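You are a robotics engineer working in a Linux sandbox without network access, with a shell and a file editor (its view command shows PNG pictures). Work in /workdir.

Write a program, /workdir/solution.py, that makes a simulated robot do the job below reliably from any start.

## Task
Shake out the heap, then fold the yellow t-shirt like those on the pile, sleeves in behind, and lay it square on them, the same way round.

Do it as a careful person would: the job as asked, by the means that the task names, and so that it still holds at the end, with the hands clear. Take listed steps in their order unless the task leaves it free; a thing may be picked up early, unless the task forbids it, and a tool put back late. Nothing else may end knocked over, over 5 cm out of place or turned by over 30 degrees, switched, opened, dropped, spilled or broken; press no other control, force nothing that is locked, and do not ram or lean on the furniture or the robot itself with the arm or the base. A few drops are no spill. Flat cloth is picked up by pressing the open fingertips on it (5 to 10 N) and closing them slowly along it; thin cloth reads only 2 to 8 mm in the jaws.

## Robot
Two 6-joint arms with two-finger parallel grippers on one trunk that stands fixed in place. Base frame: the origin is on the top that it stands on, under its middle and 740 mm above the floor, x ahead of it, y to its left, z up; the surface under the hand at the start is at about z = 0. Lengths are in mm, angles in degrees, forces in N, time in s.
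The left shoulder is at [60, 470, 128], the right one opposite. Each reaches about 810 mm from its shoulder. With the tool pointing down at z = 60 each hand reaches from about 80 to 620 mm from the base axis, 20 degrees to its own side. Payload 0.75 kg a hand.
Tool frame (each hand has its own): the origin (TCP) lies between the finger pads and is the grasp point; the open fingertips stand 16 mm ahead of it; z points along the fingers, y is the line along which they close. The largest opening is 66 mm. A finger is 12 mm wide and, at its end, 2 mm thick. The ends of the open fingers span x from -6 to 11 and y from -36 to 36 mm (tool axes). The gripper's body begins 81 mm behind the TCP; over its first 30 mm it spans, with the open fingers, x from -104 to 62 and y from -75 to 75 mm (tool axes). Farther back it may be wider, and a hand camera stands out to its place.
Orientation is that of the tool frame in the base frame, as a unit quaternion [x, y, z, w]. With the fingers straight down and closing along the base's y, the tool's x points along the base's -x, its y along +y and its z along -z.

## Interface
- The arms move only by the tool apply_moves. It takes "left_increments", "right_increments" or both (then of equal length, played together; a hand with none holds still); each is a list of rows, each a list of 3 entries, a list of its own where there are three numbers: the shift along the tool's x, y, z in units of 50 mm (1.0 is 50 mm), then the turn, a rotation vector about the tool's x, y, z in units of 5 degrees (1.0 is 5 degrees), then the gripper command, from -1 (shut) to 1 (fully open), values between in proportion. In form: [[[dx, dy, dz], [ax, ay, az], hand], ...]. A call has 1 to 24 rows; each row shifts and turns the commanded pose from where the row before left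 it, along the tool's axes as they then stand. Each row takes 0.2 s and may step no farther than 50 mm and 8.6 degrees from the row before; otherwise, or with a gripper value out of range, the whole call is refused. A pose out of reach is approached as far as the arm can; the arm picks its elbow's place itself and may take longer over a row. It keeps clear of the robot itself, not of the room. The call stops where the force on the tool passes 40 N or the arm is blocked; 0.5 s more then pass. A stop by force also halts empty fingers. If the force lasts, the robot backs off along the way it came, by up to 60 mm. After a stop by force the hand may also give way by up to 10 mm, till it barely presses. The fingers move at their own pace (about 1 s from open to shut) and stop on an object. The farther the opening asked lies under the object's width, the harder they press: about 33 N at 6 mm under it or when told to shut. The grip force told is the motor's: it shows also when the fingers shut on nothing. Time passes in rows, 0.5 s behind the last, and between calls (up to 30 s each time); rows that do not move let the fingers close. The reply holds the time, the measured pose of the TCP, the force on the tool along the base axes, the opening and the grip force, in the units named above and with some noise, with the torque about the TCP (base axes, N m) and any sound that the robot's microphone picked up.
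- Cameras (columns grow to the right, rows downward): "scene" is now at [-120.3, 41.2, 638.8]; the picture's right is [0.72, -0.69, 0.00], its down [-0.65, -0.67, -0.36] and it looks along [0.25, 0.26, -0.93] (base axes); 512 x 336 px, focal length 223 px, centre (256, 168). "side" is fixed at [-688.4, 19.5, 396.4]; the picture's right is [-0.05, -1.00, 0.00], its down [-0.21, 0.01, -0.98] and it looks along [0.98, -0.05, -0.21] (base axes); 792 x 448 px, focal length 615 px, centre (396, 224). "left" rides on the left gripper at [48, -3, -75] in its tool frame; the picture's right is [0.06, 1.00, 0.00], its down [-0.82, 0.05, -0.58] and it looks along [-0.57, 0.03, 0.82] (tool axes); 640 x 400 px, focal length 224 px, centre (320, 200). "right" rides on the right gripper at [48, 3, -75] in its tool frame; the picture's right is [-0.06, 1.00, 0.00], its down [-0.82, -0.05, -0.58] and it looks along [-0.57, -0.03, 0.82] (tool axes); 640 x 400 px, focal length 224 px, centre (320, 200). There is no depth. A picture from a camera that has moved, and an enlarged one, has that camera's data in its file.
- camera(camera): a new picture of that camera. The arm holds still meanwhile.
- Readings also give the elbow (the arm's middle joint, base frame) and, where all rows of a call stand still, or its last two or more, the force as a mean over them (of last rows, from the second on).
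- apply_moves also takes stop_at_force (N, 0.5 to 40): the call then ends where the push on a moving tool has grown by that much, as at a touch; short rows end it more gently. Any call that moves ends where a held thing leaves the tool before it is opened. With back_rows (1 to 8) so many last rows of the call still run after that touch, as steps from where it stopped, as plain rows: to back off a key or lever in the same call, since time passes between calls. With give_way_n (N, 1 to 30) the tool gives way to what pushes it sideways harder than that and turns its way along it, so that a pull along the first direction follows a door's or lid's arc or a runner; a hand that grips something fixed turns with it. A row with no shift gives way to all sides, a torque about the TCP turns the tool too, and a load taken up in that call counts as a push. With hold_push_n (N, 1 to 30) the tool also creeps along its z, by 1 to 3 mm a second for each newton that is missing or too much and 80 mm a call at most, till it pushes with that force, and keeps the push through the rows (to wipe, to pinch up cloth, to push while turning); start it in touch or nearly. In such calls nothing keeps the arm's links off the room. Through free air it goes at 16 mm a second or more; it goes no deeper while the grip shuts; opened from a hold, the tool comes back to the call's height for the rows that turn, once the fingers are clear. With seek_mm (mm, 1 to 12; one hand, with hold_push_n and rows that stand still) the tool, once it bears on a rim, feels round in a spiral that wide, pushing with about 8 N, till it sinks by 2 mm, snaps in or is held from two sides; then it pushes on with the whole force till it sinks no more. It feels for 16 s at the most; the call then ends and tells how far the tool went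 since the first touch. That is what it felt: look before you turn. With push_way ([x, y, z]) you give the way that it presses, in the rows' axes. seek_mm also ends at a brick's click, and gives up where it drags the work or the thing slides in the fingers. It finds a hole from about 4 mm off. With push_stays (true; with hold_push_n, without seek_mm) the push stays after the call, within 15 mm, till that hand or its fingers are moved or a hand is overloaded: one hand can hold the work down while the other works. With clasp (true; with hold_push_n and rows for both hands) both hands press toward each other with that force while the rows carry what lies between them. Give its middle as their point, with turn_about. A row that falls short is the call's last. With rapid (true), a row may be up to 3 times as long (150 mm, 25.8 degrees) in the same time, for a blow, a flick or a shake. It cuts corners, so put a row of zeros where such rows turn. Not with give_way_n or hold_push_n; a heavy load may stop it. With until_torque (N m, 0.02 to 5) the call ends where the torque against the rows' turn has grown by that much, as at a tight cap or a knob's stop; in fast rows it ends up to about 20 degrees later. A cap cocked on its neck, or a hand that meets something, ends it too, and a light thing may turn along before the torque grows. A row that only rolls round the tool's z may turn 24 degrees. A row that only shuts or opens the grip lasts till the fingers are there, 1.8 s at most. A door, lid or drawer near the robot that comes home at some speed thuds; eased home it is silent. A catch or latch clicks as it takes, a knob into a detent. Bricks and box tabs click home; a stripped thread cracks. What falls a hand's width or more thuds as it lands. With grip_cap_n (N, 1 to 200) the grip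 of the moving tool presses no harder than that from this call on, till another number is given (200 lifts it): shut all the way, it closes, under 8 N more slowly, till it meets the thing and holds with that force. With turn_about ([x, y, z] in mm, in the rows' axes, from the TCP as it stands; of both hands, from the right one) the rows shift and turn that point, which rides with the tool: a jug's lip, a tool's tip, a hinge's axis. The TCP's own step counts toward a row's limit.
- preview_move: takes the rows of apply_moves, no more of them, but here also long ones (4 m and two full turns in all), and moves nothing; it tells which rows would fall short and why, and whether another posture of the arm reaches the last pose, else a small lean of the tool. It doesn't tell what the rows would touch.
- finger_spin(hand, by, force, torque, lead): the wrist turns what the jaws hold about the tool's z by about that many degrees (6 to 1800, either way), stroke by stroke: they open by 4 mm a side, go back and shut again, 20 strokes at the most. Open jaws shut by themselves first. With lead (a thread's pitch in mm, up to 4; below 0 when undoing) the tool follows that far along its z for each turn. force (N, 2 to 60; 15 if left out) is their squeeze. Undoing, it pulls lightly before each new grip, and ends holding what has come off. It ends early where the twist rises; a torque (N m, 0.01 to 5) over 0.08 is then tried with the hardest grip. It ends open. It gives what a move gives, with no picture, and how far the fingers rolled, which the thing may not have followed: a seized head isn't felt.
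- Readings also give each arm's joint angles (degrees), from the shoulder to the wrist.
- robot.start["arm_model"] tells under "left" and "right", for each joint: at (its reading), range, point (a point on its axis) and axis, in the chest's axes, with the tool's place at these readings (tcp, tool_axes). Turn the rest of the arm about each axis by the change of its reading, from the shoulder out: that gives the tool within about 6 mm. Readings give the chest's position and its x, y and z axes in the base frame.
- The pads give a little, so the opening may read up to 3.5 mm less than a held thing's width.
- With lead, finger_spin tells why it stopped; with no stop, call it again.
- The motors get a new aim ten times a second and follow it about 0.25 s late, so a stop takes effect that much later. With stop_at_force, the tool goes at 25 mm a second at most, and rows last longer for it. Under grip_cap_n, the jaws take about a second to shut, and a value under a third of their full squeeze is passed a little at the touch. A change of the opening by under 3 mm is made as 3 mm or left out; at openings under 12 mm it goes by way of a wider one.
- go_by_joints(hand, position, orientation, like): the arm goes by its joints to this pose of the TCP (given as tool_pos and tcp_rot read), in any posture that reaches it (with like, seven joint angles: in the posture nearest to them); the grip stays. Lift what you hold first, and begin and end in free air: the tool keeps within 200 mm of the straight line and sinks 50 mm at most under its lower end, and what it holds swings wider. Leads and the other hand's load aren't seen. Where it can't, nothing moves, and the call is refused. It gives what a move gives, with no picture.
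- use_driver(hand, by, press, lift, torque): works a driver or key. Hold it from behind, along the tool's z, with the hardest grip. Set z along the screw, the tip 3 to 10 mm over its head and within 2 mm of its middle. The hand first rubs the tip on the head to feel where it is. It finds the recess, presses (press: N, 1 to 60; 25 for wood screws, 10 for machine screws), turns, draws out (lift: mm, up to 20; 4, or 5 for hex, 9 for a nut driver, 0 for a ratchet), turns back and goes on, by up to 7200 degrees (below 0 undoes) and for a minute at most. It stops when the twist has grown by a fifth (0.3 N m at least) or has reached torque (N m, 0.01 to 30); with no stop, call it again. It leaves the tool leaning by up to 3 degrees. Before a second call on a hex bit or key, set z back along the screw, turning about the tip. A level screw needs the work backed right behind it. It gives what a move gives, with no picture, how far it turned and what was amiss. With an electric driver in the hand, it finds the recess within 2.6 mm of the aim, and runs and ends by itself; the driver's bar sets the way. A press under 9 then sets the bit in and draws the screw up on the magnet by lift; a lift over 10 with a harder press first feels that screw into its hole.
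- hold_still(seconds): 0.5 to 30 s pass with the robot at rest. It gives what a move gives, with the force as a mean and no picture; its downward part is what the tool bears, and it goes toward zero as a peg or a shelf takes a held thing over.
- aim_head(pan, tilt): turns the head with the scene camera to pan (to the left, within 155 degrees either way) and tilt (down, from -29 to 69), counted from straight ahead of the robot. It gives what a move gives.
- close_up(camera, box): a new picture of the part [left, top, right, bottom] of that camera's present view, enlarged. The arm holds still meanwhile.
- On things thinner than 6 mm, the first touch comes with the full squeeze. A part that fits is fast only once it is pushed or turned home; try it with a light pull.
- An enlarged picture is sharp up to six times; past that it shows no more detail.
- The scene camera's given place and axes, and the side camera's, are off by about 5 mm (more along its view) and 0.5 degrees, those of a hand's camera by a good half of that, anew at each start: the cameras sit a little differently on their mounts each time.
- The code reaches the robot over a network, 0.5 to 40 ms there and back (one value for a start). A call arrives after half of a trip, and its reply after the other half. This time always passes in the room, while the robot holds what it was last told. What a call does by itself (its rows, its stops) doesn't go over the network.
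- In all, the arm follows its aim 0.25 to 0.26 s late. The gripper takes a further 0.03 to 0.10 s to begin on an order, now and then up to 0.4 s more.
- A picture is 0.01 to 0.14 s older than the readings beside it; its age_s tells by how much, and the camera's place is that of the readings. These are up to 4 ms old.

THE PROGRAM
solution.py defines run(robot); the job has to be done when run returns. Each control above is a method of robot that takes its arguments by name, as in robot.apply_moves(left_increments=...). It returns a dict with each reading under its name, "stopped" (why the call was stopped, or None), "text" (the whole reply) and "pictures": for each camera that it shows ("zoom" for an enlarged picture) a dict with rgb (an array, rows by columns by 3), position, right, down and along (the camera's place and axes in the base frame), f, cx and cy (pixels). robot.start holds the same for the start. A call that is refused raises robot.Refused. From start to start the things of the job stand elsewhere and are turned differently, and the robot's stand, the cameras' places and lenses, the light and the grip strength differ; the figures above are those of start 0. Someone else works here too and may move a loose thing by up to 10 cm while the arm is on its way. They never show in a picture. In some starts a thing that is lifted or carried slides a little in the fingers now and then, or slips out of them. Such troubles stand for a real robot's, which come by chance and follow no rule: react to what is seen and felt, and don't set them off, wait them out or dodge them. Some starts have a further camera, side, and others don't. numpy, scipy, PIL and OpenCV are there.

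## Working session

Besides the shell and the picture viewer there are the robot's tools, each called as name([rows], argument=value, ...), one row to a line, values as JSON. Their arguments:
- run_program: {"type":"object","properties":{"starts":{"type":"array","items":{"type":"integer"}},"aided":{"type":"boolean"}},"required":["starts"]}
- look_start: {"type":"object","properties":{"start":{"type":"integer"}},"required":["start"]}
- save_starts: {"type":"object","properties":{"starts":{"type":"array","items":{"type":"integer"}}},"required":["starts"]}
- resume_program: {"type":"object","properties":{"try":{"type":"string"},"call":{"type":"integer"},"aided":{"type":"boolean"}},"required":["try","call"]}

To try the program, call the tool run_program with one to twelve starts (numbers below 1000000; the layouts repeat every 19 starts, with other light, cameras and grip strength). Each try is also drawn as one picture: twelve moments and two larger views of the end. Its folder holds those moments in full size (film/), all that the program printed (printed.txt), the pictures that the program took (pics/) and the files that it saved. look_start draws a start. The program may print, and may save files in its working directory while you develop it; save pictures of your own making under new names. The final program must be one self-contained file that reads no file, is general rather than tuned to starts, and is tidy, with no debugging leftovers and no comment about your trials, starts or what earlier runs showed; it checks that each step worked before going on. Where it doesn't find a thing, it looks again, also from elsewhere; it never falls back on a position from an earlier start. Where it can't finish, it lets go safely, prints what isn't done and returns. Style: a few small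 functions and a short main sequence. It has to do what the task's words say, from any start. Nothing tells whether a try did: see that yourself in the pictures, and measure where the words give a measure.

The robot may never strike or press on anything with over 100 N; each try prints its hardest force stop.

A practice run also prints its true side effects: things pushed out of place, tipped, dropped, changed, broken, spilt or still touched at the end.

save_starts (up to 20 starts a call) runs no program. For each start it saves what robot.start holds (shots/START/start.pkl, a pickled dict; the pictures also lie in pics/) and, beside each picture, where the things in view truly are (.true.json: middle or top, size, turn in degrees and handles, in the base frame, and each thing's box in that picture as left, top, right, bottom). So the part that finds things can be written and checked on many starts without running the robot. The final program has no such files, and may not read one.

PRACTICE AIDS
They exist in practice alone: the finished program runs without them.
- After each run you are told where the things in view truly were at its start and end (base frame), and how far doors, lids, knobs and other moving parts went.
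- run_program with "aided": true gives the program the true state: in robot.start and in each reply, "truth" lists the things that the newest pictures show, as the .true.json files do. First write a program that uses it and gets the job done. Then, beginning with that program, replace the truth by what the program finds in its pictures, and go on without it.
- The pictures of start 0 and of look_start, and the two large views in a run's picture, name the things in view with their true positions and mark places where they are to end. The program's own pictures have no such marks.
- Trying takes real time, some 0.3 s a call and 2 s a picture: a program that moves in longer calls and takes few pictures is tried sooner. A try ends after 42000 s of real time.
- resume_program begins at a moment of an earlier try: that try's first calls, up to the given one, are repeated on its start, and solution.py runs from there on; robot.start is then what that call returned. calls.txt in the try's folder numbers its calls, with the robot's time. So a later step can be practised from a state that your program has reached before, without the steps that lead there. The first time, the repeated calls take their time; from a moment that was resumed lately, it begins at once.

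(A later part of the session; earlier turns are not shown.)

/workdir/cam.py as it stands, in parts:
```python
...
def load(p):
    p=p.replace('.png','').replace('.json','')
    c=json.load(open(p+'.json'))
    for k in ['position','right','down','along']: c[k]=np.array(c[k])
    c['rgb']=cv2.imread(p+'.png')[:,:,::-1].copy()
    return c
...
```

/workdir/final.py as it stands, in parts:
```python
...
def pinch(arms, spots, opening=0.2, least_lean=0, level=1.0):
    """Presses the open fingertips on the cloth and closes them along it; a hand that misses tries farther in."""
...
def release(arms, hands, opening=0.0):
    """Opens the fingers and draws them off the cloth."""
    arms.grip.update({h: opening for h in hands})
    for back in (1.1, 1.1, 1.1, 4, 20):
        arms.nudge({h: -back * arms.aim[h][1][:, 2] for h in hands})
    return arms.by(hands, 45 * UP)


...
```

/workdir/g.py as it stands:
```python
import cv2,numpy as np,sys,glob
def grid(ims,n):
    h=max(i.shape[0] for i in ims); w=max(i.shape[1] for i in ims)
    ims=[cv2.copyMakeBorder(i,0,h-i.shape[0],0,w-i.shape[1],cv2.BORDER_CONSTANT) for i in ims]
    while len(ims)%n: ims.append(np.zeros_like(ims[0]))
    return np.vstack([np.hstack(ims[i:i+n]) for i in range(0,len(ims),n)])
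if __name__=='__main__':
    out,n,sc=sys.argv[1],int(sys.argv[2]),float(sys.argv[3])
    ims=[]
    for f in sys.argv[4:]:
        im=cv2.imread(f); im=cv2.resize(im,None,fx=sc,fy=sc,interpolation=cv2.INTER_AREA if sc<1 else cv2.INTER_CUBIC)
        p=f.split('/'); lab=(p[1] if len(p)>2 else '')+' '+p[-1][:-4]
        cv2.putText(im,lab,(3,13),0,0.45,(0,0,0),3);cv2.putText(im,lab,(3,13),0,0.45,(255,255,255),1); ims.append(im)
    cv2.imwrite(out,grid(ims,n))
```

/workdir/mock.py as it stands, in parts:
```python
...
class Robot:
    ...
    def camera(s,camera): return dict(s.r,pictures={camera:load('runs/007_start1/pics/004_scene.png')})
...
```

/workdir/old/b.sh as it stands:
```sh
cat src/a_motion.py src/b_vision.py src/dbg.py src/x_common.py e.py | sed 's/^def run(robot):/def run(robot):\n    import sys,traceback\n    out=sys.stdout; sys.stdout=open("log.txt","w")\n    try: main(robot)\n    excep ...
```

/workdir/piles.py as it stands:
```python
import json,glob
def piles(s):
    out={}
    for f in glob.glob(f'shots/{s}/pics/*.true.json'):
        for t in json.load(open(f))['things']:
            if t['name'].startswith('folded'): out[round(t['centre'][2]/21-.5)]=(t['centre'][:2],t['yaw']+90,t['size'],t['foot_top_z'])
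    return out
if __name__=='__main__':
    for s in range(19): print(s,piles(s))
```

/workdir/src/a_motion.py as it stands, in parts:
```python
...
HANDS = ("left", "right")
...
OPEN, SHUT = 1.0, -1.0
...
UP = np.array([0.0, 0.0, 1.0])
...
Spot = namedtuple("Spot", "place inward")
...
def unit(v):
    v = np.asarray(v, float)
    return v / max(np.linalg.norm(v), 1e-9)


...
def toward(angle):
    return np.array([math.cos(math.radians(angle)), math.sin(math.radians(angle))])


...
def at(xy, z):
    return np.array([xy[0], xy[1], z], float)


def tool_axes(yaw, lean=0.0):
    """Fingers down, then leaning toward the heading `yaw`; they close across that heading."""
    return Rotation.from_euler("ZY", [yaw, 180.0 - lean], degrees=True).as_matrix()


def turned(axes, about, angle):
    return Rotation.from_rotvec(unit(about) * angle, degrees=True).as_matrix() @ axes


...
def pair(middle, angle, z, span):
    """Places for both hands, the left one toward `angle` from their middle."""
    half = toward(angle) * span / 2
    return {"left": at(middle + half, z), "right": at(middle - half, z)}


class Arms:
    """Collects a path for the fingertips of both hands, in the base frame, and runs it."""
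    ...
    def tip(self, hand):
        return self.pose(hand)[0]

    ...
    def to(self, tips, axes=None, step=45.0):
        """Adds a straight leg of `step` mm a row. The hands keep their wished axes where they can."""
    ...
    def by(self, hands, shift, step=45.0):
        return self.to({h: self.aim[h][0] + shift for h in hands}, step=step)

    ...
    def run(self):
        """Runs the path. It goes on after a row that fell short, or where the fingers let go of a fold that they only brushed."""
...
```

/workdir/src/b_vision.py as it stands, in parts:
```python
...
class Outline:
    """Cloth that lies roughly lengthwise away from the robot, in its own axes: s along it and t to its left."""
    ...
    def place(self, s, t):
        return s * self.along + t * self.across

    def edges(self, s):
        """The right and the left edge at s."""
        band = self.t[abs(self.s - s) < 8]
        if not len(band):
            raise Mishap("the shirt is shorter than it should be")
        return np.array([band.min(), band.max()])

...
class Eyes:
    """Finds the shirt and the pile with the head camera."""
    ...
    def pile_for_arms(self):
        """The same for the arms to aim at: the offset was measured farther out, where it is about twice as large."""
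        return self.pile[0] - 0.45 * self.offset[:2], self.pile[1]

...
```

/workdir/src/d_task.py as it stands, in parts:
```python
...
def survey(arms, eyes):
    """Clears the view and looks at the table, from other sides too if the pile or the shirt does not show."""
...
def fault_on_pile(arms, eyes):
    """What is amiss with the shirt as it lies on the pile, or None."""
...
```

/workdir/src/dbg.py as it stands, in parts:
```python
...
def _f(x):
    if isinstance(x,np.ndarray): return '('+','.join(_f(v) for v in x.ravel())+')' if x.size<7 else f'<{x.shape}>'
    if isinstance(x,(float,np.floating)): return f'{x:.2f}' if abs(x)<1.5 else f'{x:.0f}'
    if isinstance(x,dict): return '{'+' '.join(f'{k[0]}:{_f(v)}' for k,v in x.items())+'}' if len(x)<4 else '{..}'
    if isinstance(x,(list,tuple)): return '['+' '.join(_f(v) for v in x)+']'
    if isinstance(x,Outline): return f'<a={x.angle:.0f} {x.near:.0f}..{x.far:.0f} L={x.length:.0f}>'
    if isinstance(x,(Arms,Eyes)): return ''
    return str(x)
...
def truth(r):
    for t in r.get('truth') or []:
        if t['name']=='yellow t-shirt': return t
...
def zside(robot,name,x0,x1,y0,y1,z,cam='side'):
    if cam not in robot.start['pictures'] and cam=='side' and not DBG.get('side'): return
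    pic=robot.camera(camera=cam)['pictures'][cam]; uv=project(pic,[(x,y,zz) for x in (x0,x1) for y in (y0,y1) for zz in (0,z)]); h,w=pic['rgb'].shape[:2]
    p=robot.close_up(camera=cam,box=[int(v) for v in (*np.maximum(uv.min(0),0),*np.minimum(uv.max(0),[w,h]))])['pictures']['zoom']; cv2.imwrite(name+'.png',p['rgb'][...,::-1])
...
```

View /workdir/v/a.png

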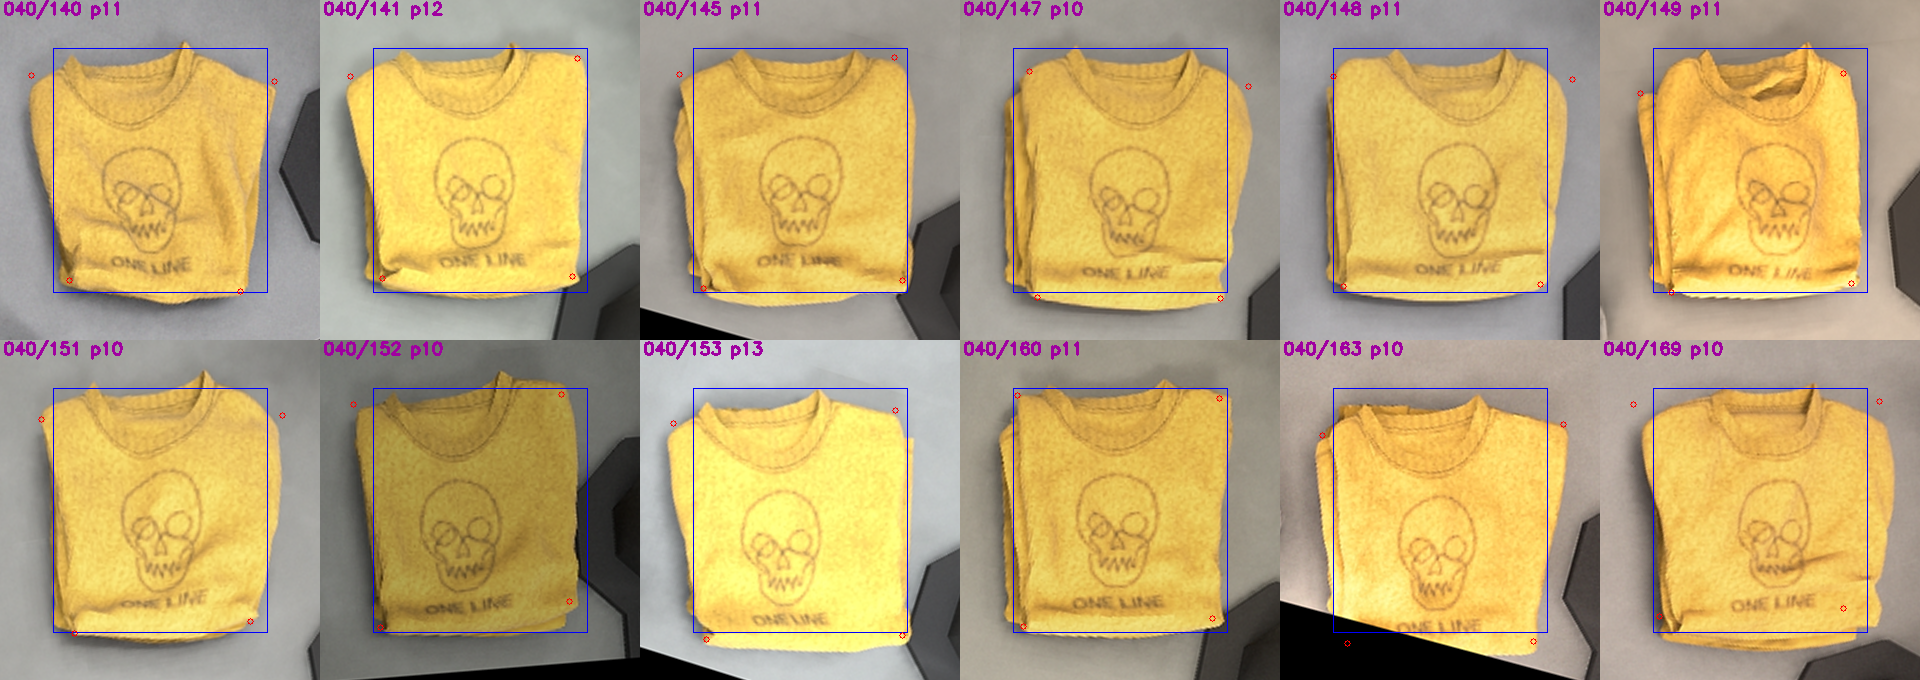

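```bash
cd /workdir; cat op.py; python3 op.py 040; python3 op.py 039; python3 -c "
import pickle
d=pickle.load(open('runs/040_start160/data.pkl','rb'))
for t in d[-1]['truth']: print(t)
"; ls runs/040_start160; ls runs/039_start150 | head -50
```

```text
"""sleeve crossing (c2-c3) / hem spread (h0-h1) through the last fold: python3 op.py RUNS"""
import sys,glob,pickle
from final import *
for r in sys.argv[1].split(','):
  for d in sorted(glob.glob(f'runs/{r}_start*'),key=lambda d:int(d.split('start')[-1])):
    rows=[]
    for o in pickle.load(open(d+'/data.pkl','rb')):
        t=[t for t in o['truth'] or [] if t['name']=='yellow t-shirt']
        if not t: continue
        O=np.array(t[0]['own_corners'])
        if o['name'][0]=='x':
            L,R=o['tips']['left'],o['tips']['right']
            if np.linalg.norm(L-R)<250: v=unit((L-R)[:2]); rows.append(f"{(O[2]-O[3])[:2]@v:3.0f}/{(O[0]-O[1])[:2]@v:<3.0f}")
        if 'fault' in o['name'] and rows: print(r,d.split('start')[-1],' '.join(rows[:7]+rows[8:-1:3]+rows[-1:]),'END',f"{(O[2]-O[3])[:2]@v:3.0f}"); rows=[]
040 140 149/60   87/63   87/57   79/73   34/85   33/89   34/88   32/91   32/91   31/91   31/91  END  31
040 141 151/91   87/95   87/95   88/100  84/103  77/123  77/123  76/128  74/125  76/128 END  75
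040 145 142/124 110/142 107/143  85/161  76/170  76/177  76/180  74/178  74/177  76/180  74/181 END  74
040 147 150/75   97/74   97/75   96/80   55/83   50/93   46/100  43/99   44/100  44/101  44/102 END  44
040 148 139/90   90/84   85/87   80/89   76/99   58/149  45/156  45/154  46/160  46/164  47/164 END  47
040 149  75/17   70/23   69/22   66/25   73/40   73/40   73/39   72/38   72/38   74/42  END  74
040 151 146/72  102/68   87/74   78/84   48/93   42/74   43/75   40/85   42/87   41/91   41/92  END  42
040 152 139/78  113/51  113/46  109/56  102/77   97/84   98/86   99/86   98/86  100/93  END 100
040 153 122/91   70/93   71/92   70/97   67/104  65/107  66/109  61/113  61/115  61/117  61/119 END  61
040 160 151/89  138/96  138/96  138/97  136/95  121/105 119/113 118/117 118/115 118/119 119/122 END 119
040 163 151/74  110/71  110/73   85/97   61/131  59/164  65/169  66/166  67/172  65/180  65/180 END  65
040 169 128/17   96/31   98/31   97/46   94/48    8/90    4/90    6/90    6/89    6/90    6/93  END   6
039 129 137/69  117/54  118/56  120/65  119/72  114/77  114/83  115/79  113/77  114/77  115/77  END 114
039 132 125/24   71/29   73/30   79/37   80/40   83/43   83/46   83/45   83/44   83/46  END  83
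039 133 139/75  100/76   95/72   93/86   94/89   92/99   86/102  82/106  80/103  76/102 END  75
039 135 152/27   78/26   70/27   70/31   86/39   93/42   92/47   88/43   87/42   89/45   87/46  END  88
039 136 136/100  99/107  97/105 101/115 100/116 100/118 100/122  98/132  96/129  96/133  97/135 END  97
039 137 145/89  105/99  109/102 112/110 112/112 112/112 114/121 112/122 114/120 114/123 114/123 END 114
039 138 159/102 108/80  108/83  108/95  106/131 103/151 103/176  97/179  98/194  99/195  98/197 END  98
039 139 153/87  111/61  111/58  114/56  116/55  117/75  116/96  112/100 111/100 112/104 END 112
039 146 145/30   66/53   61/51   69/55   71/55   71/58   69/65   68/64   68/64   67/67  END  67
039 150 121/38   81/49   84/48   77/49   77/48   75/59   74/67   71/67   68/65   68/66  END  70
{'name': 'yellow t-shirt', 'centre': [175.0, -233.0, 53.0], 'corners': [[46.0, -162.0, 63.0], [90.0, -346.0, 62.0], [307.0, -310.0, 65.0], [272.0, -111.0, 56.0]], 'top_z': 75.0, 'own_corners': [[273.0, -156.0, 47.0], [297.0, -275.0, 49.0], [218.0, -167.0, 55.0], [219.0, -288.0, 56.0]], 'lies_open': 0.28, 'neck': [297.0, -201.0, 40.0]}
{'name': 'folded yellow t-shirt', 'centre': [179.0, -234.0, 31.0], 'size': [215.0, 244.0, 21.0], 'yaw': -79.0, 'tilt': 0, 'foot_top_z': [21.0, 41.0]}
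{'name': 'folded yellow t-shirt', 'centre': [190.0, -221.0, 10.0], 'size': [215.0, 244.0, 21.0], 'yaw': -81.0, 'tilt': 0, 'foot_top_z': [-2.0, 22.0]}
calls.txt
data.pkl
end_side.png
end_top.png
film
film.png
log.txt
p01_calibrate.png
p02_pick_up.png
p03_take_by_ends.png
p04_take_by_ends.png
p05_next_hold.png
p06_next_hold.png
p07_lay_face_up.png
p08_fold_sides_under.png
p09_fold_onto_pile.png
p10_fold_onto_pile.png
p11_fault_on_pile.png
pics
printed.txt
solution.py
x01_scene.png
x01_side.png
x02_scene.png
x02_side.png
x03_scene.png
x03_side.png
x04_scene.png
x04_side.png
x05_scene.png
x05_side.png
x06_scene.png
x06_side.png
x07_scene.png
x07_side.png
x08_scene.png
x08_side.png
x09_scene.png
x09_side.png
x10_scene.png
x10_side.png
x11_scene.png
x11_side.png
x12_scene.png
x12_side.png
x13_scene.png
x13_side.png
x14_scene.png
x14_side.png
x15_scene.png
x15_side.png
x16_scene.png
x16_side.png
x17_scene.png
x17_side.png
calls.txt
data.pkl
film.png
log.txt
p01_calibrate.png
p02_pick_up.png
p03_take_by_ends.png
p04_take_by_ends.png
p05_next_hold.png
p06_next_hold.png
p07_lay_face_up.png
p08_fold_sides_under.png
p09_fold_onto_pile.png
p10_fold_onto_pile.png
p11_fault_on_pile.png
p12_take_back.png
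p13_pick_up.png
p14_take_by_ends.png
p15_next_hold.png
p16_next_hold.png
printed.txt
solution.py
x01_scene.png
x01_side.png
x02_scene.png
x02_side.png
x03_scene.png
x03_side.png
x04_scene.png
x04_side.png
x05_scene.png
x05_side.png
x06_scene.png
x06_side.png
x07_scene.png
x07_side.png
x08_scene.png
x08_side.png
x09_scene.png
x09_side.png
x10_scene.png
x10_side.png
x11_scene.png
x11_side.png
x12_scene.png
x12_side.png
x13_scene.png
x13_side.png
x14_scene.png
x14_side.png
```

```bash
cd /workdir; sed -n '/^main=run/,$p' runs/039_start150/solution.py | tail -42; python3 sh.py 040 140,148,169,160 'x0[1357]_side*' 0.8 4 2>&1 | tail -2; cat sh.py
```

```text
main=run
def run(robot):
    out=sys.stdout; sys.stdout=open('log.txt','w')
    try:
        main(robot)
        c=DBG['E'].pile[0]
        zside(robot,'end_top',c[0]-170,c[0]+170,c[1]-170,c[1]+170,60,'scene'); zside(robot,'end_side',c[0]-170,c[0]+170,c[1]-170,c[1]+170,100)
    except Exception: traceback.print_exc(file=sys.stdout); print(traceback.format_exc()[-100:],file=out)
    finally: sys.stdout.close(); sys.stdout=out; pickle.dump(DBG['data'],open('data.pkl','wb'))
DBG['limit']=225
main0=main
def main(robot):
    main0(robot); arms,eyes=DBG['A'],DBG['E']; DBG['limit']=999
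    pile,angle=eyes.pile_for_arms(); T=lambda:truth(robot.camera(camera='scene')); print('## before',T())
    for t in (-52,45):
        spot=Spot(pile-104*toward(angle)+t*toward(angle+90),toward(angle+90)); ax=pinch_axes('right',spot)
        if ax is None: continue
        arms.grip['right']=OPEN; touch_down(arms,{'right':spot.place},{'right':ax},50); arms.by(['right'],70*UP).run()
    arms.park(); print('## after ',T())
16
"""python3 sh.py run starts names scale ncols [crop]: plan pictures cropped to the work zone"""
import sys,cv2,numpy as np,os,glob
from g import grid
run,starts,names,sc,n=sys.argv[1],sys.argv[2].split(','),sys.argv[3].split(','),float(sys.argv[4]),int(sys.argv[5])
c=eval(sys.argv[6]) if len(sys.argv)>6 else (30,370,60,410)
if starts==['all']: starts=sorted([d.split('start')[-1] for d in glob.glob(f'runs/{run}_start*')],key=int)
ims=[]
for s in starts:
    for f in sorted(set(sum([glob.glob(f'runs/{run}_start{s}/{nm}.png') for nm in names],[]))):
        im=cv2.resize(cv2.imread(f)[c[0]:c[1],c[2]:c[3]],None,fx=sc,fy=sc,interpolation=cv2.INTER_AREA)
        cv2.putText(im,f'{s} {os.path.basename(f)[:9]}',(3,im.shape[0]-5),0,0.45,(160,0,160),1); ims.append(im)
cv2.imwrite('v/a.png',grid(ims,n)); print(len(ims))
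```

```bash
cd /workdir; python3 sh.py 040 140,148,169,160 'x0[1357]_side*' 1.3 4 '(150,400,380,740)'; cp v/a.png v/b.png; python3 sh.py 040 140,148,169,160 'x0[1357]_scene*' 2 4 '(40,260,220,460)'
```

```text
16
16
```

View /workdir/v/a.png

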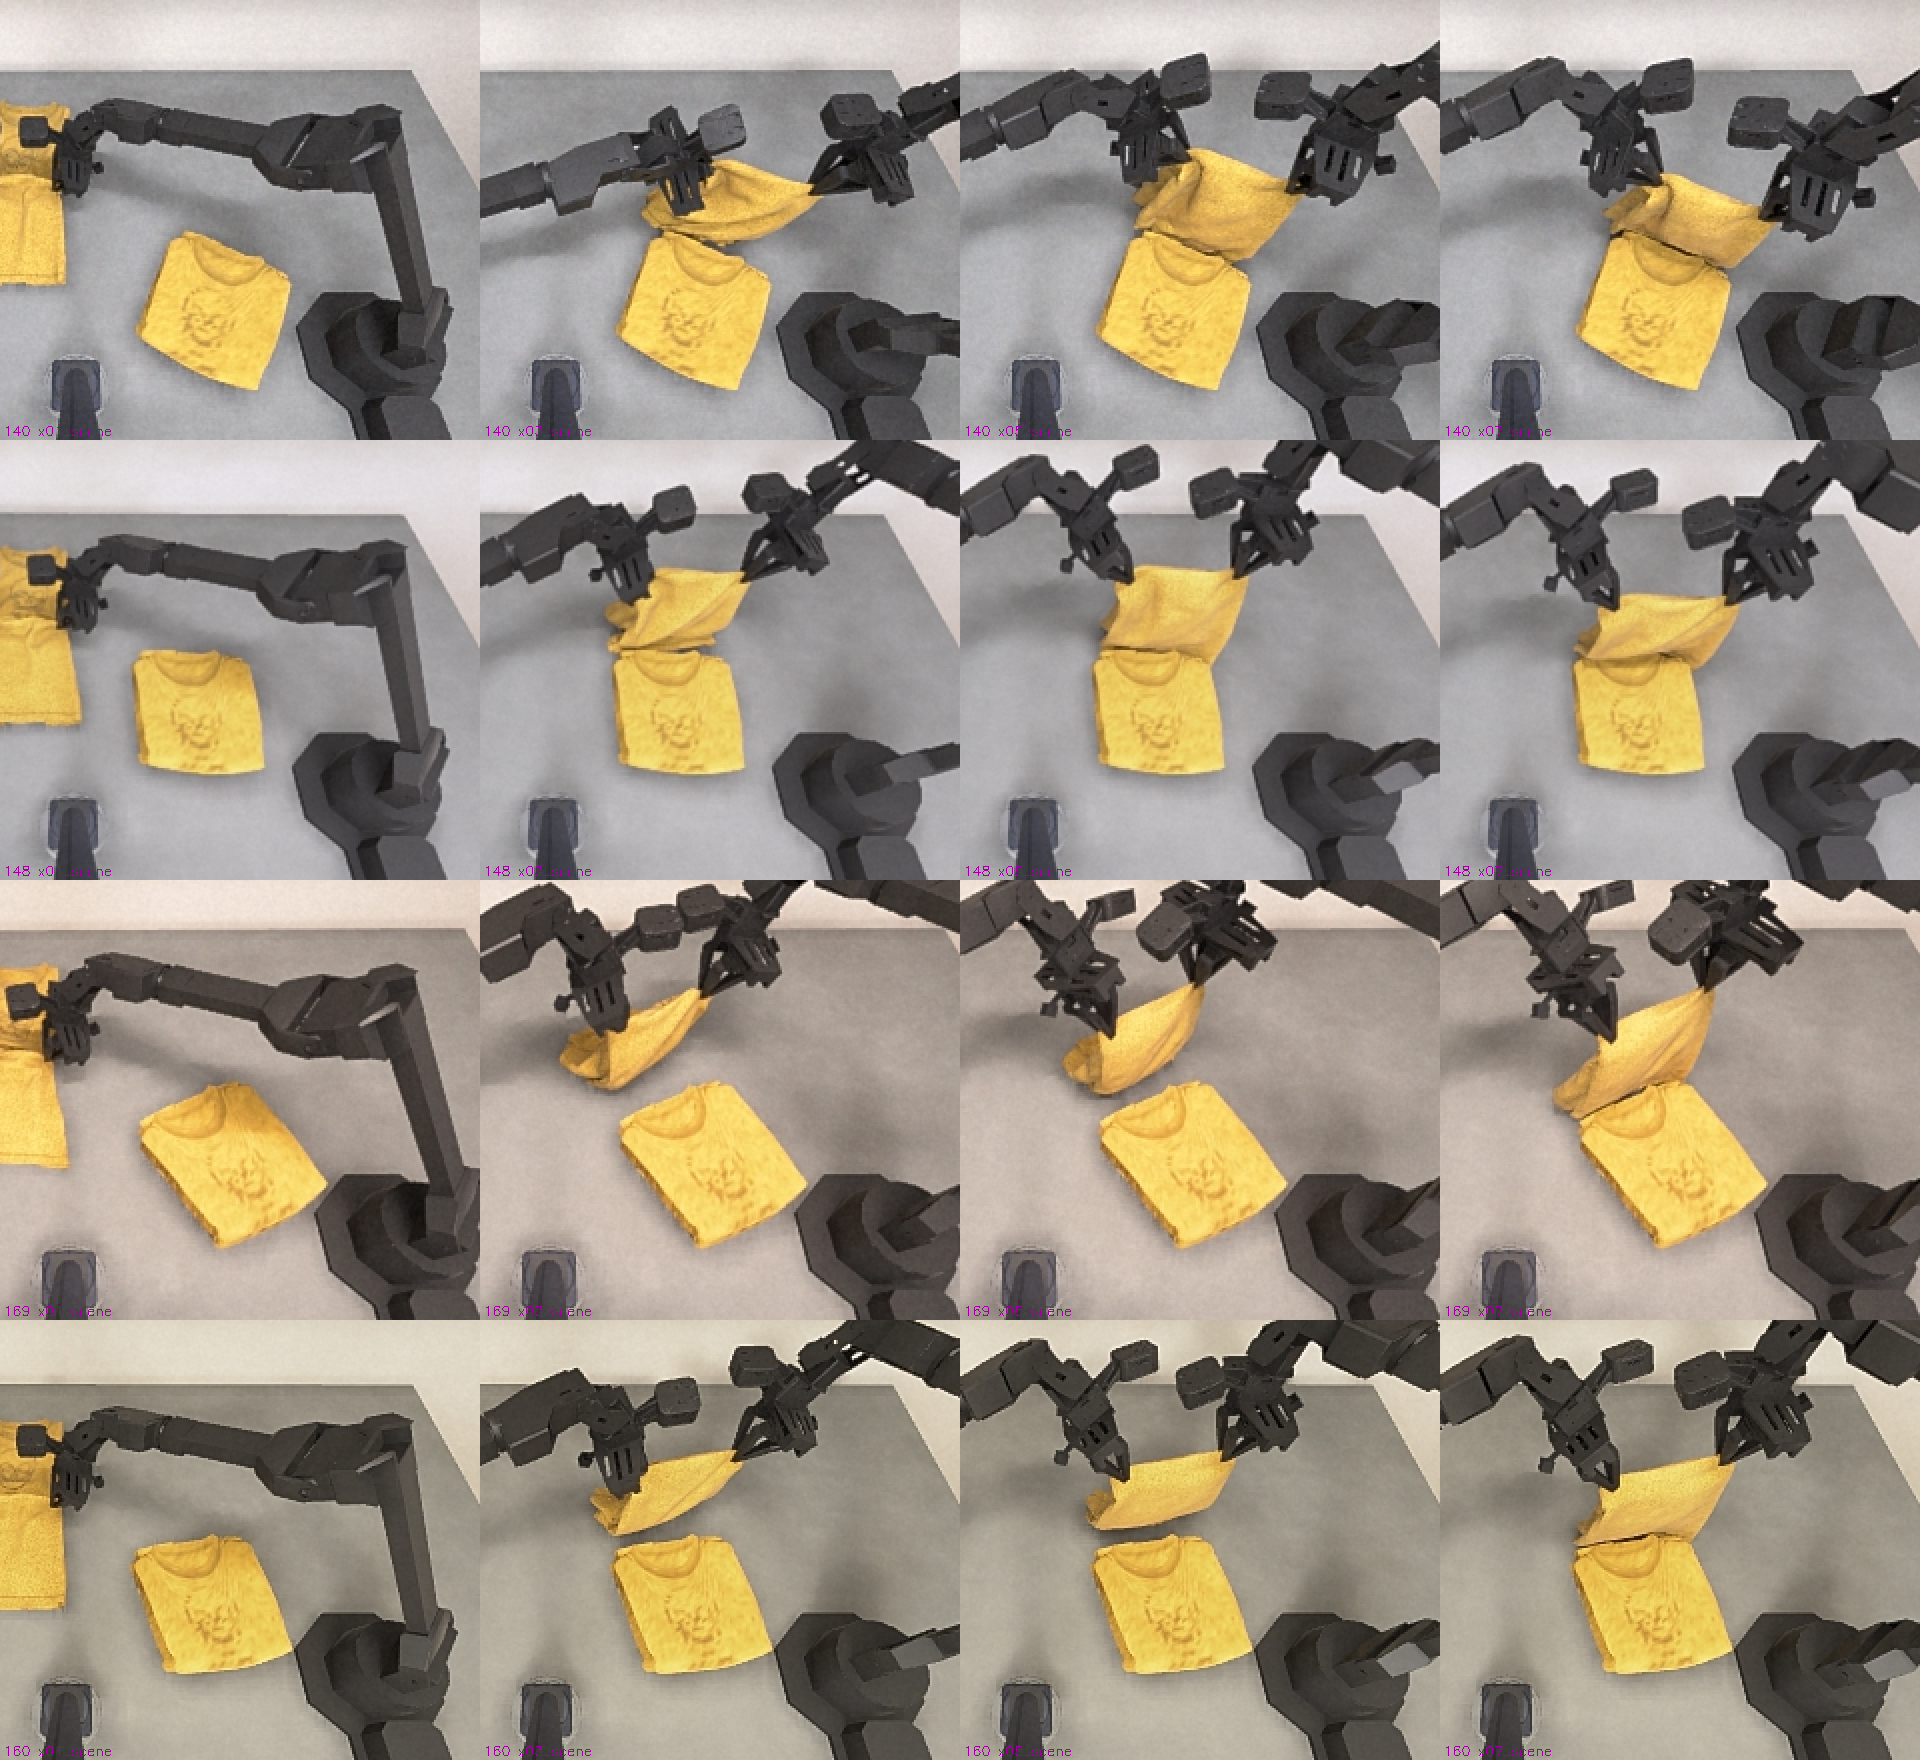

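View /workdir/v/b.png

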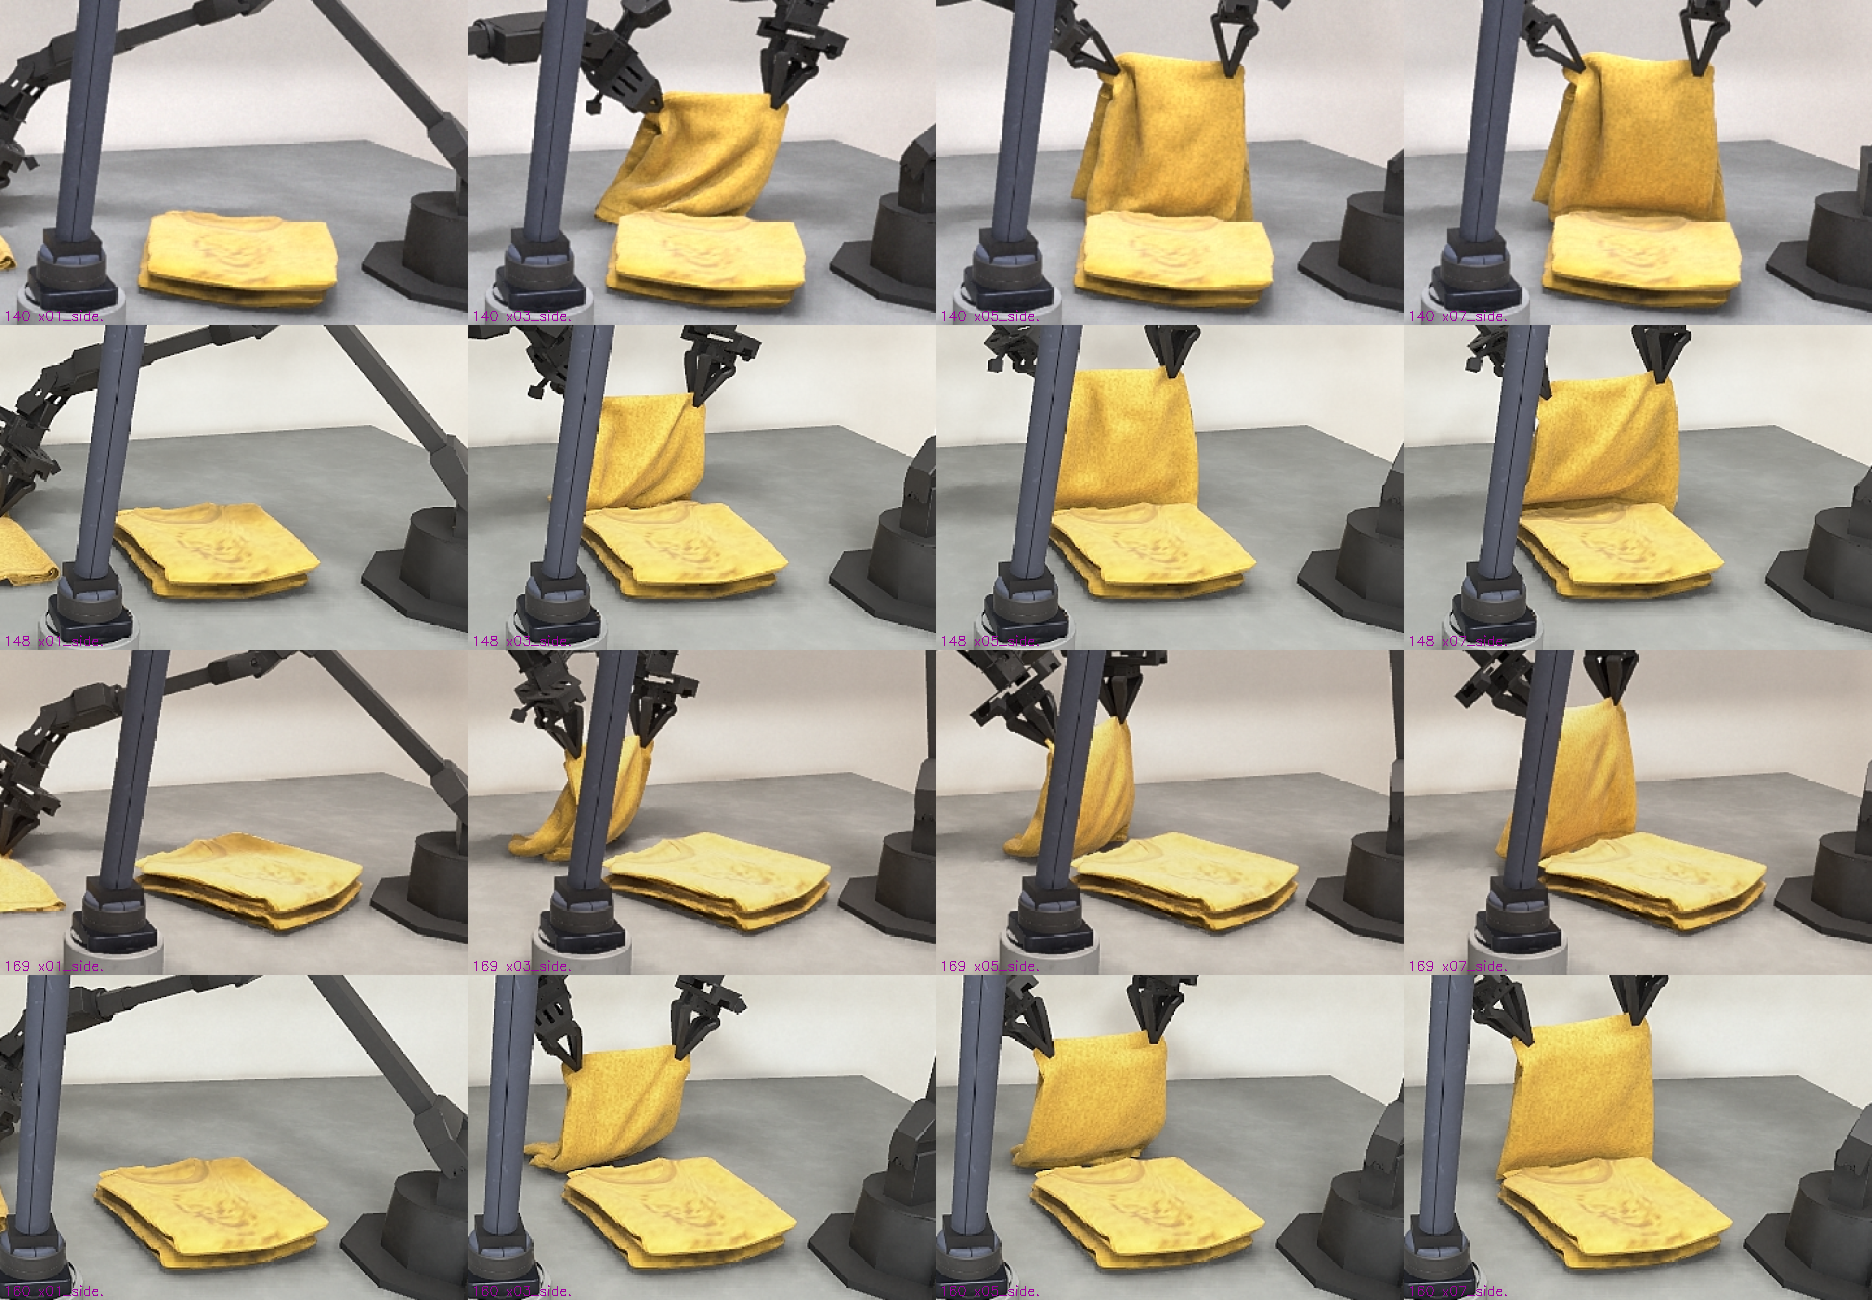

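```bash
cd /workdir; cat r.sh; cat e1.py; cat b.sh; grep -n "fold_onto_pile" runs/040_start148/log.txt | head -8 | cut -c1-220; awk 'NR>=70 && NR<=110' runs/040_start148/calls.txt | cut -c1-120
```

```text
d=$(ls -d runs/0*_start* | tail -1); r=$(basename $d | cut -c1-3); date; grep -E '^##|FAULT|Error|!!' $d/log.txt; python3 ev.py $r | cut -c5-; cp v/a.png v/e$r.png
python3 - <<P
import cv2,glob,numpy as np
I=[cv2.imread(f) for f in sorted(glob.glob('$d/k*.png'))+['v/e$r.png']]
cv2.imwrite('v/a.png',np.hstack([cv2.resize(i,(i.shape[1]*270//i.shape[0],270),interpolation=cv2.INTER_AREA) for i in I]))
P
DBG['limit']=999
def main(robot):
    arms,eyes=Arms(robot),Eyes(robot); eyes.offset=np.array(OFFSET); DBG['side']=True
    strip = Outline(survey(arms, eyes))
    fold = (strip.near + strip.far) / 2 - 7
    right, left = strip.edges(fold)
    pinch(arms, {"left": Spot(strip.place(fold + 2, left - INSET), -strip.across),
                 "right": Spot(strip.place(fold - 2, right + INSET), strip.across)}, OPEN, least_lean=30, level=4.0)
    span, tilt = arms.span() + 6, (arms.tip("left") - arms.tip("right"))[2] / 2
    def line(middle, angle, z):
        tips = pair(middle, angle + 90, z, span)
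        return {"left": tips["left"] + tilt * UP, "right": tips["right"] - tilt * UP}
    here=lambda shift,z: line(strip.place(fold + shift, (right + left) / 2), strip.angle, z)
    pile, angle = eyes.pile_for_arms(); way = toward(angle)
    clear = {"left": turned(tool_axes(angle - 90), at(toward(130), 0), 35), "right": tool_axes(angle + 90, 5)}
    def note():
        arms.run(); DBG['j']=j=DBG.get('j',0)+1; L,R=arms.tip('left'),arms.tip('right'); c=(L+R)/2; v=unit((L-R)[:2]); F=np.array([[v[1],-v[0]],v]); t=truth(robot.camera(camera='scene'))
        rel=lambda q:np.append(F@(np.array(q[:2])-c[:2]),q[2]); print('##',j,'z',_f(np.array([L[2],R[2]])),'n',_f(rel(t['neck'])),'h',*[_f(rel(q)) for q in t['own_corners']])
        zside(robot,f'k{j:02d}',c[0]-60,c[0]+60,c[1]-160,c[1]+160,260)
    variant(**{k:v for k,v in locals().items() if k in('arms','line','here','pile','angle','way','clear','note','strip')})
    release(arms, HANDS, -0.1).by(HANDS, np.array([60.0, 0.0, 100.0]))
    print('FAULT',fault_on_pile(arms,eyes))
OFFSET=(-9.1,0.5,0); INSET=44
cat src/a_motion.py src/b_vision.py src/c_hands.py src/d_task.py > final.py; cat final.py src/dbg.py e.py > solution.py
68:w428:186 > fold_onto_pile t= 109.8
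69:      fold_onto_pile t=114.3 real=1827 | l (354,438,208) e(4,-2,-7) ln=1 F(8,0,2) w=22.8 g=0 | r (326,-398,176) e(-4,1,-8) ln=2 F(0,0,-6) w=22.8 g=0
70:   LOOK p09_fold_onto_pile [[[157 129 2] [148 53 2] [511 180 12] [531 37 1.00]] [623 94 2] 0.50 26]
73:      fold_onto_pile t=117.9 real=1841 | l (387,168,8) e(2,-1,3) ln=25 F(0,1,9) w=65.7 g=0 | r (385,36,11) e(-2,1,6) ln=28 F(1,0,10) w=66.0 g=0
74:      fold_onto_pile t=119.7 real=1879 | l (388,168,7) e(3,-1,5) ln=26 F(-3,3,9) w=6.3 g=21 | r (386,38,11) e(-1,3,7) ln=29 F(0,0,10) w=6.0 g=17
75:      fold_onto_pile t=125.2 real=1996 | l (368,-26,161) e(0,4,-7) ln=31 F(-7,10,-1) w=6.0 g=21 | r (369,-165,157) e(0,2,-15) ln=25 F(9,6,1) w=5.1 g=33
76:      fold_onto_pile t=126.8 real=2034 | l (371,-165,156) e(3,0,-10) ln=42 F(-8,16,-3) w=6.0 g=20 | r (369,-300,162) e(0,2,-7) ln=25 F(8,2,0) w=5.1 g=32
77:      fold_onto_pile t=128.1 real=2056 | l (347,-162,153) e(3,-3,-38) ln=45 F(12,-20,2) w=6.0 g=20 | r (345,-296,181) e(0,0,-12) ln=5 F(0,1,-5) w=5.1 g=32
70 96.5 s close_up
71 96.5 s close_up
72 96.5 s close_up
73 96.6 s close_up
74 96.7 s camera
75 100.3 s apply_moves
76 102.1 s apply_moves
77 106.8 s apply_moves
78 109.8 s apply_moves
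79 109.8 s close_up
80 109.8 s close_up
81 109.8 s close_up
82 109.9 s close_up
83 109.9 s close_up
84 110.0 s camera
85 114.3 s apply_moves
86 114.4 s close_up
87 114.4 s close_up
88 114.4 s close_up
89 114.4 s close_up
90 114.5 s close_up
91 114.5 s camera
92 117.9 s apply_moves
93 119.7 s apply_moves
94 119.7 s camera
95 119.7 s camera
96 125.2 s apply_moves
97 125.3 s camera
98 125.3 s camera
99 126.8 s apply_moves
100 126.9 s camera
101 126.9 s camera
102 128.1 s apply_moves
103 128.1 s camera
104 128.1 s camera
105 129.1 s apply_moves
106 129.1 s camera
107 129.1 s camera
108 130.1 s apply_moves
109 130.1 s camera
110 130.1 s camera
```

```bash
cd /workdir; grep -n -E "fingertip_in|pinch \[" runs/040_start148/log.txt | cut -c1-200; sed -n 1,8p runs/040_start148/log.txt | cut -c1-200; python3 -c "
import pickle
d=pickle.load(open('runs/040_start148/data.pkl','rb'))
print([o['offset'] for o in d if 'offset' in o][3])"; sed -n 70,72p runs/040_start148/log.txt | cut -c1-300; cat ev.py | head -40
```

```text
5:  = fingertip_in (450,203,0.00)
6:  = fingertip_in (448,9,0.00)
18:  pinch [ {l:[(411,195) (0.47,0.88)]} 0.40] 
24:  pinch [ {r:[(140,99) (0.78,0.63)]} 0.40] 
34:  pinch [ {r:[(330,43) (0.79,0.62)]}] 
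44:  pinch [ {l:[(322,321) (0.67,-0.74)] r:[(305,-2) (0.76,0.65)]}] 
62:  pinch [ {l:[(550,42) (-1.00,0.00)] r:[(103,28) (1.00,-0.00)]}] 
72:w174:202 w206:201 w238:201 w269:201 w301:201 w332:198 w364:193 w396:191 w427:187 w459:187 w490:188 w522:185 w554:181 w585:177 w390:191   pinch [ {l:[(385,169) (0.04,-1.00)] r:[(387,35) (-0.04,1.00)
119:  pinch [ {l:[(294,100) (0.92,0.39)]} 0.50] 
126:  pinch [ {r:[(240,71) (0.66,0.75)]} 0.40] 
135:  pinch [ {l:[(381,97) (1.00,-0.05)]} 0.40] 
143:  pinch [ {r:[(131,130) (0.84,0.55)]} 0.40] 
> calibrate t= 0
      calibrate t=2.8 real=3 | l (349,437,218) e(-1,-2,2) ln=0 F(-4,0,0) w=66.0 g=0 | r (333,-402,183) e(3,-1,-2) ln=1 F(7,1,2) w=66.0 g=0
   LOOK p01_calibrate [[[194 144 3] [109 127 20] [105 249 1.00] [175 71 1.00]] [29 196 3] 0.17 132]
      calibrate t=8.1 real=8 | l (449,203,3) e(0,2,1) ln=25 F(0,3,13) w=0.0 g=25 | r (449,17,7) e(-1,-2,5) ln=25 F(0,-3,18) w=0.0 g=25
  = fingertip_in (450,203,0.00)
  = fingertip_in (448,9,0.00)
> lay_face_up t= 8.1
> pick_up t= 8.1
[0.03186269 4.0586338  0.        ]
   LOOK p09_fold_onto_pile [[[157 129 2] [148 53 2] [511 180 12] [531 37 1.00]] [623 94 2] 0.50 26]
  = as_pile [(198,-215) 0.00]
w174:202 w206:201 w238:201 w269:201 w301:201 w332:198 w364:193 w396:191 w427:187 w459:187 w490:188 w522:185 w554:181 w585:177 w390:191   pinch [ {l:[(385,169) (0.04,-1.00)] r:[(387,35) (-0.04,1.00)]} 1.00] {'least_lean': 25, 'level': 4.0}
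"""rectified end views against the true pile; python3 ev.py RUN"""
import sys,glob,pickle,os,json
from final import *
from g import grid
from piles import piles
np.set_printoptions(precision=0,suppress=True,linewidth=200)
ims=[]
for d in [d for r in sys.argv[1].split(',') for d in sorted(glob.glob(f'runs/{r}_start*'),key=lambda d:int(d.split('start')[-1]))]:
    s=int(d.split('start')[-1]); D=pickle.load(open(d+'/data.pkl','rb'))
    for o in [o for o in D if ('overhang' in o['name'] or 'fault' in o['name']) or 'neat' in o['name']]:
        c,a=o['pile']; F=np.array([toward(a),toward(a+90)]); cam=o['cam']+o['offset']
        pl=cv2.imread(f"{d}/{o['name']}.png")
        S,T=np.meshgrid(np.arange(170,-170,-1.),np.arange(160,-160,-1.),indexing='ij'); P=c+np.stack([S,T],-1)@F
        P=cam[:2]+(P-cam[:2])*(cam[2]-4)/(cam[2]-52); uv=((GRID[0,0]-P)/2)[...,::-1].astype(np.float32)
        im=cv2.remap(pl,uv,None,cv2.INTER_CUBIC); px=lambda q:(int(160-q[1]),int(170-q[0]))
        cv2.rectangle(im,px((122,107)),px((-122,-107)),(255,0,0),1); txt=''
        if o['truth']:
            t=[t for t in o['truth'] if t['name']=='yellow t-shirt'][0]; p=[t for t in o['truth'] if t['name'].startswith('folded') and t['centre'][2]>20]
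            c0,a0=piles(s%19).get(1,([56,-199],15))[:2]; F0=np.array([toward(a0),toward(a0+90)]); rel=lambda q:F0@(np.array(q[:2])-c0)
            C=np.array([rel(q) for q in t['corners']]); C=C[np.argsort(np.arctan2(C[:,1],C[:,0]))]
            print(d[5:8],s,'seen',rel(c),'moved',p and (rel(p[0]['centre']),p[0]['yaw']+90-a0),'NR,FR,FL,NL',*C,'neck',rel(t['neck']),t['neck'][2],'hem',*[rel(q) for q in t['own_corners'][:2]],'top',t['top_z'],'ctr',rel(t['centre']))
            for q in C: cv2.circle(im,px(q),3,(0,0,255),1)
        cv2.putText(im,f'{d[5:8]}/{s} {o["name"][:3]}',(3,14),0,.55,(160,0,160),2); ims.append(im)
cv2.imwrite('v/a.png',grid(ims,min(len(ims),6 if len(ims)>8 else 4)))
```

```bash
cd /workdir
cat > e2.py <<'E'
DBG['limit']=999
def main(robot):
    arms,eyes=Arms(robot),Eyes(robot); eyes.offset=np.array(OFFSET); arms.misread.update(left=np.array([-1.,-4]),right=np.array([1.,4])); DBG['side']=True
    strip = Outline(survey(arms, eyes))
    fold = (strip.near + strip.far) / 2 - 7
    right, left = strip.edges(fold)
    pinch(arms, {"left": Spot(strip.place(fold + 3, left - INSET[0]) + arms.misread["left"], -strip.across),
                 "right": Spot(strip.place(fold - 3, right + INSET[1]) + arms.misread["right"], strip.across)}, OPEN, least_lean=25, level=4.0)
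    span, tilt = arms.span() + 6, (arms.tip("left") - arms.tip("right"))[2] / 2
    def line(middle, angle, z):
        tips = pair(middle, angle + 90, z, span)
        return {"left": tips["left"] + tilt * UP, "right": tips["right"] - tilt * UP}
    here=lambda shift,z,t=0: line(strip.place(fold + shift, (right + left) / 2+t), strip.angle, z)
    pile, angle = eyes.pile_for_arms(); way = toward(angle); aside=(3 + 0.4 * angle) * toward(angle - 90)
    clear = {"left": turned(tool_axes(angle - 90), at(toward(130), 0), 35), "right": tool_axes(angle + 90, 5)}
    def note():
        arms.run(); DBG['j']=j=DBG.get('j',0)+1; L,R=arms.tip('left'),arms.tip('right'); c=(L+R)/2; v=unit((L-R)[:2]); F=np.array([[v[1],-v[0]],v]); t=truth(robot.camera(camera='scene'))
        rel=lambda q:np.append(F@(np.array(q[:2])-c[:2]),q[2]); print('##',j,'z',_f(np.array([L[2],R[2]])),'n',_f(rel(t['neck'])),'hL hR cR cL',*[_f(rel(q)) for q in t['own_corners']])
        zside(robot,f'k{j:02d}',c[0]-150,c[0]+250,c[1]-160,c[1]+160,200,'scene')
    variant(**{k:v for k,v in locals().items() if k in('arms','line','here','pile','angle','way','clear','note','strip','aside','eyes')})
def finish(arms,eyes):
    release(arms, HANDS, -0.1).by(HANDS, np.array([60.0, 0.0, 100.0]))
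    print('FAULT',fault_on_pile(arms,eyes))
OFFSET=(0,4,0); INSET=(27,25)
E
cat > v.py <<'E'
def variant(arms,line,here,pile,angle,way,clear,note,strip,aside,eyes):
    note()
    for shift, z in ((25, 72),(70,120), (120, 172), (165, 172), (30,166),(-100, 160)):
        arms.to(here(shift,z), step=35); note()
    arms.to(line(pile + 170 * way + 220 * toward(90 + min(angle, 0)), (strip.angle + angle) / 2, 172), step=35); note()
    arms.to(line(pile + 170 * way + aside + 15 * toward(angle - 90), angle, 168), step=35); note()
E
cat > r2.sh <<'E'
d=$(ls -d runs/0*_start* | tail -1); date; grep -E '^##|FAULT|Error|!!' $d/log.txt
python3 - <<P
import cv2,glob,numpy as np
from g import grid
I=[cv2.imread(f) for f in sorted(glob.glob('$d/k*.png'))]
if I: cv2.imwrite('v/a.png',grid([cv2.resize(i,(380,330),interpolation=cv2.INTER_AREA) for i in I],5))
P
E
cp e.py e_whole.py; cat e2.py v.py > e.py; sh b.sh; python3 -c "import solution"
```

```text
(no output)
```

resume_program(try="040_start148", call=85, aided=true)

```text
start 148: the program ran to its end; ended at 135 s after 52 calls; force stops 0; side effects: class tee is still touched; picture: runs/041_start148/film.png
truly, at the start (base frame, mm): yellow t-shirt middle [121.0, 148.0, 36.0], its own corners (two of the hem, then the upper outer ends) [[194.0, 144.0, 3.0], [109.0, 127.0, 20.0], [105.0, 249.0, 1.0], [175.0, 71.0, 1.0]], the middle of its top edge [29.0, 196.0, 3.0], 17% lying open; folded yellow t-shirt middle [201.0, -215.0, 31.0], turned -91.0 degrees; folded yellow t-shirt middle [210.0, -213.0, 10.0], turned -94.0 degrees
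truly, at the end (base frame, mm): yellow t-shirt middle [377.0, -225.0, 68.0], its own corners (two of the hem, then the upper outer ends) [[399.0, -149.0, 4.0], [418.0, -238.0, 1.0], [362.0, -164.0, 41.0], [377.0, -274.0, 28.0]], the middle of its top edge [465.0, -206.0, 2.0], 16% lying open; folded yellow t-shirt middle [201.0, -215.0, 31.0], turned -91.0 degrees; folded yellow t-shirt middle [210.0, -213.0, 10.0], turned -94.0 degrees
```

```bash
cd /workdir; sh r2.sh
```

```text
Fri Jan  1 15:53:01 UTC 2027
## 1 z (7,11) n (216,-15,2) hL hR cR cL (-203,47,2) (-224,-45,2) (101,73,12) (125,-69,1.00)
## 2 z (46,53) n (199,-20,2) hL hR cR cL (-195,49,2) (-216,-42,2) (85,71,11) (107,-71,1.00)
## 3 z (111,109) n (151,-22,2) hL hR cR cL (-152,57,2) (-179,-30,2) (50,75,21) (52,-67,1.00)
## 4 z (161,148) n (103,-19,2) hL hR cR cL (-103,72,2) (-142,-19,2) (29,79,57) (-21,-40,9)
## 5 z (162,163) n (58,-20,2) hL hR cR cL (-96,58,2) (-133,-34,2) (2,78,48) (-39,-48,23)
## 6 z (146,133) n (153,-4,2) hL hR cR cL (36,57,2) (1.11,-36,2) (54,75,43) (51,-45,26)
## 7 z (144,138) n (153,-8,2) hL hR cR cL (115,60,5) (101,-37,1.00) (52,70,39) (50,-50,21)
## 8 z (163,154) n (84,38,2) hL hR cR cL (17,88,4) (38,2,1.00) (-16,74,48) (0.46,-37,25)
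## 9 z (156,160) n (97,26,2) hL hR cR cL (31,83,4) (49,-6,1.00) (-6,69,41) (8,-41,28)
```

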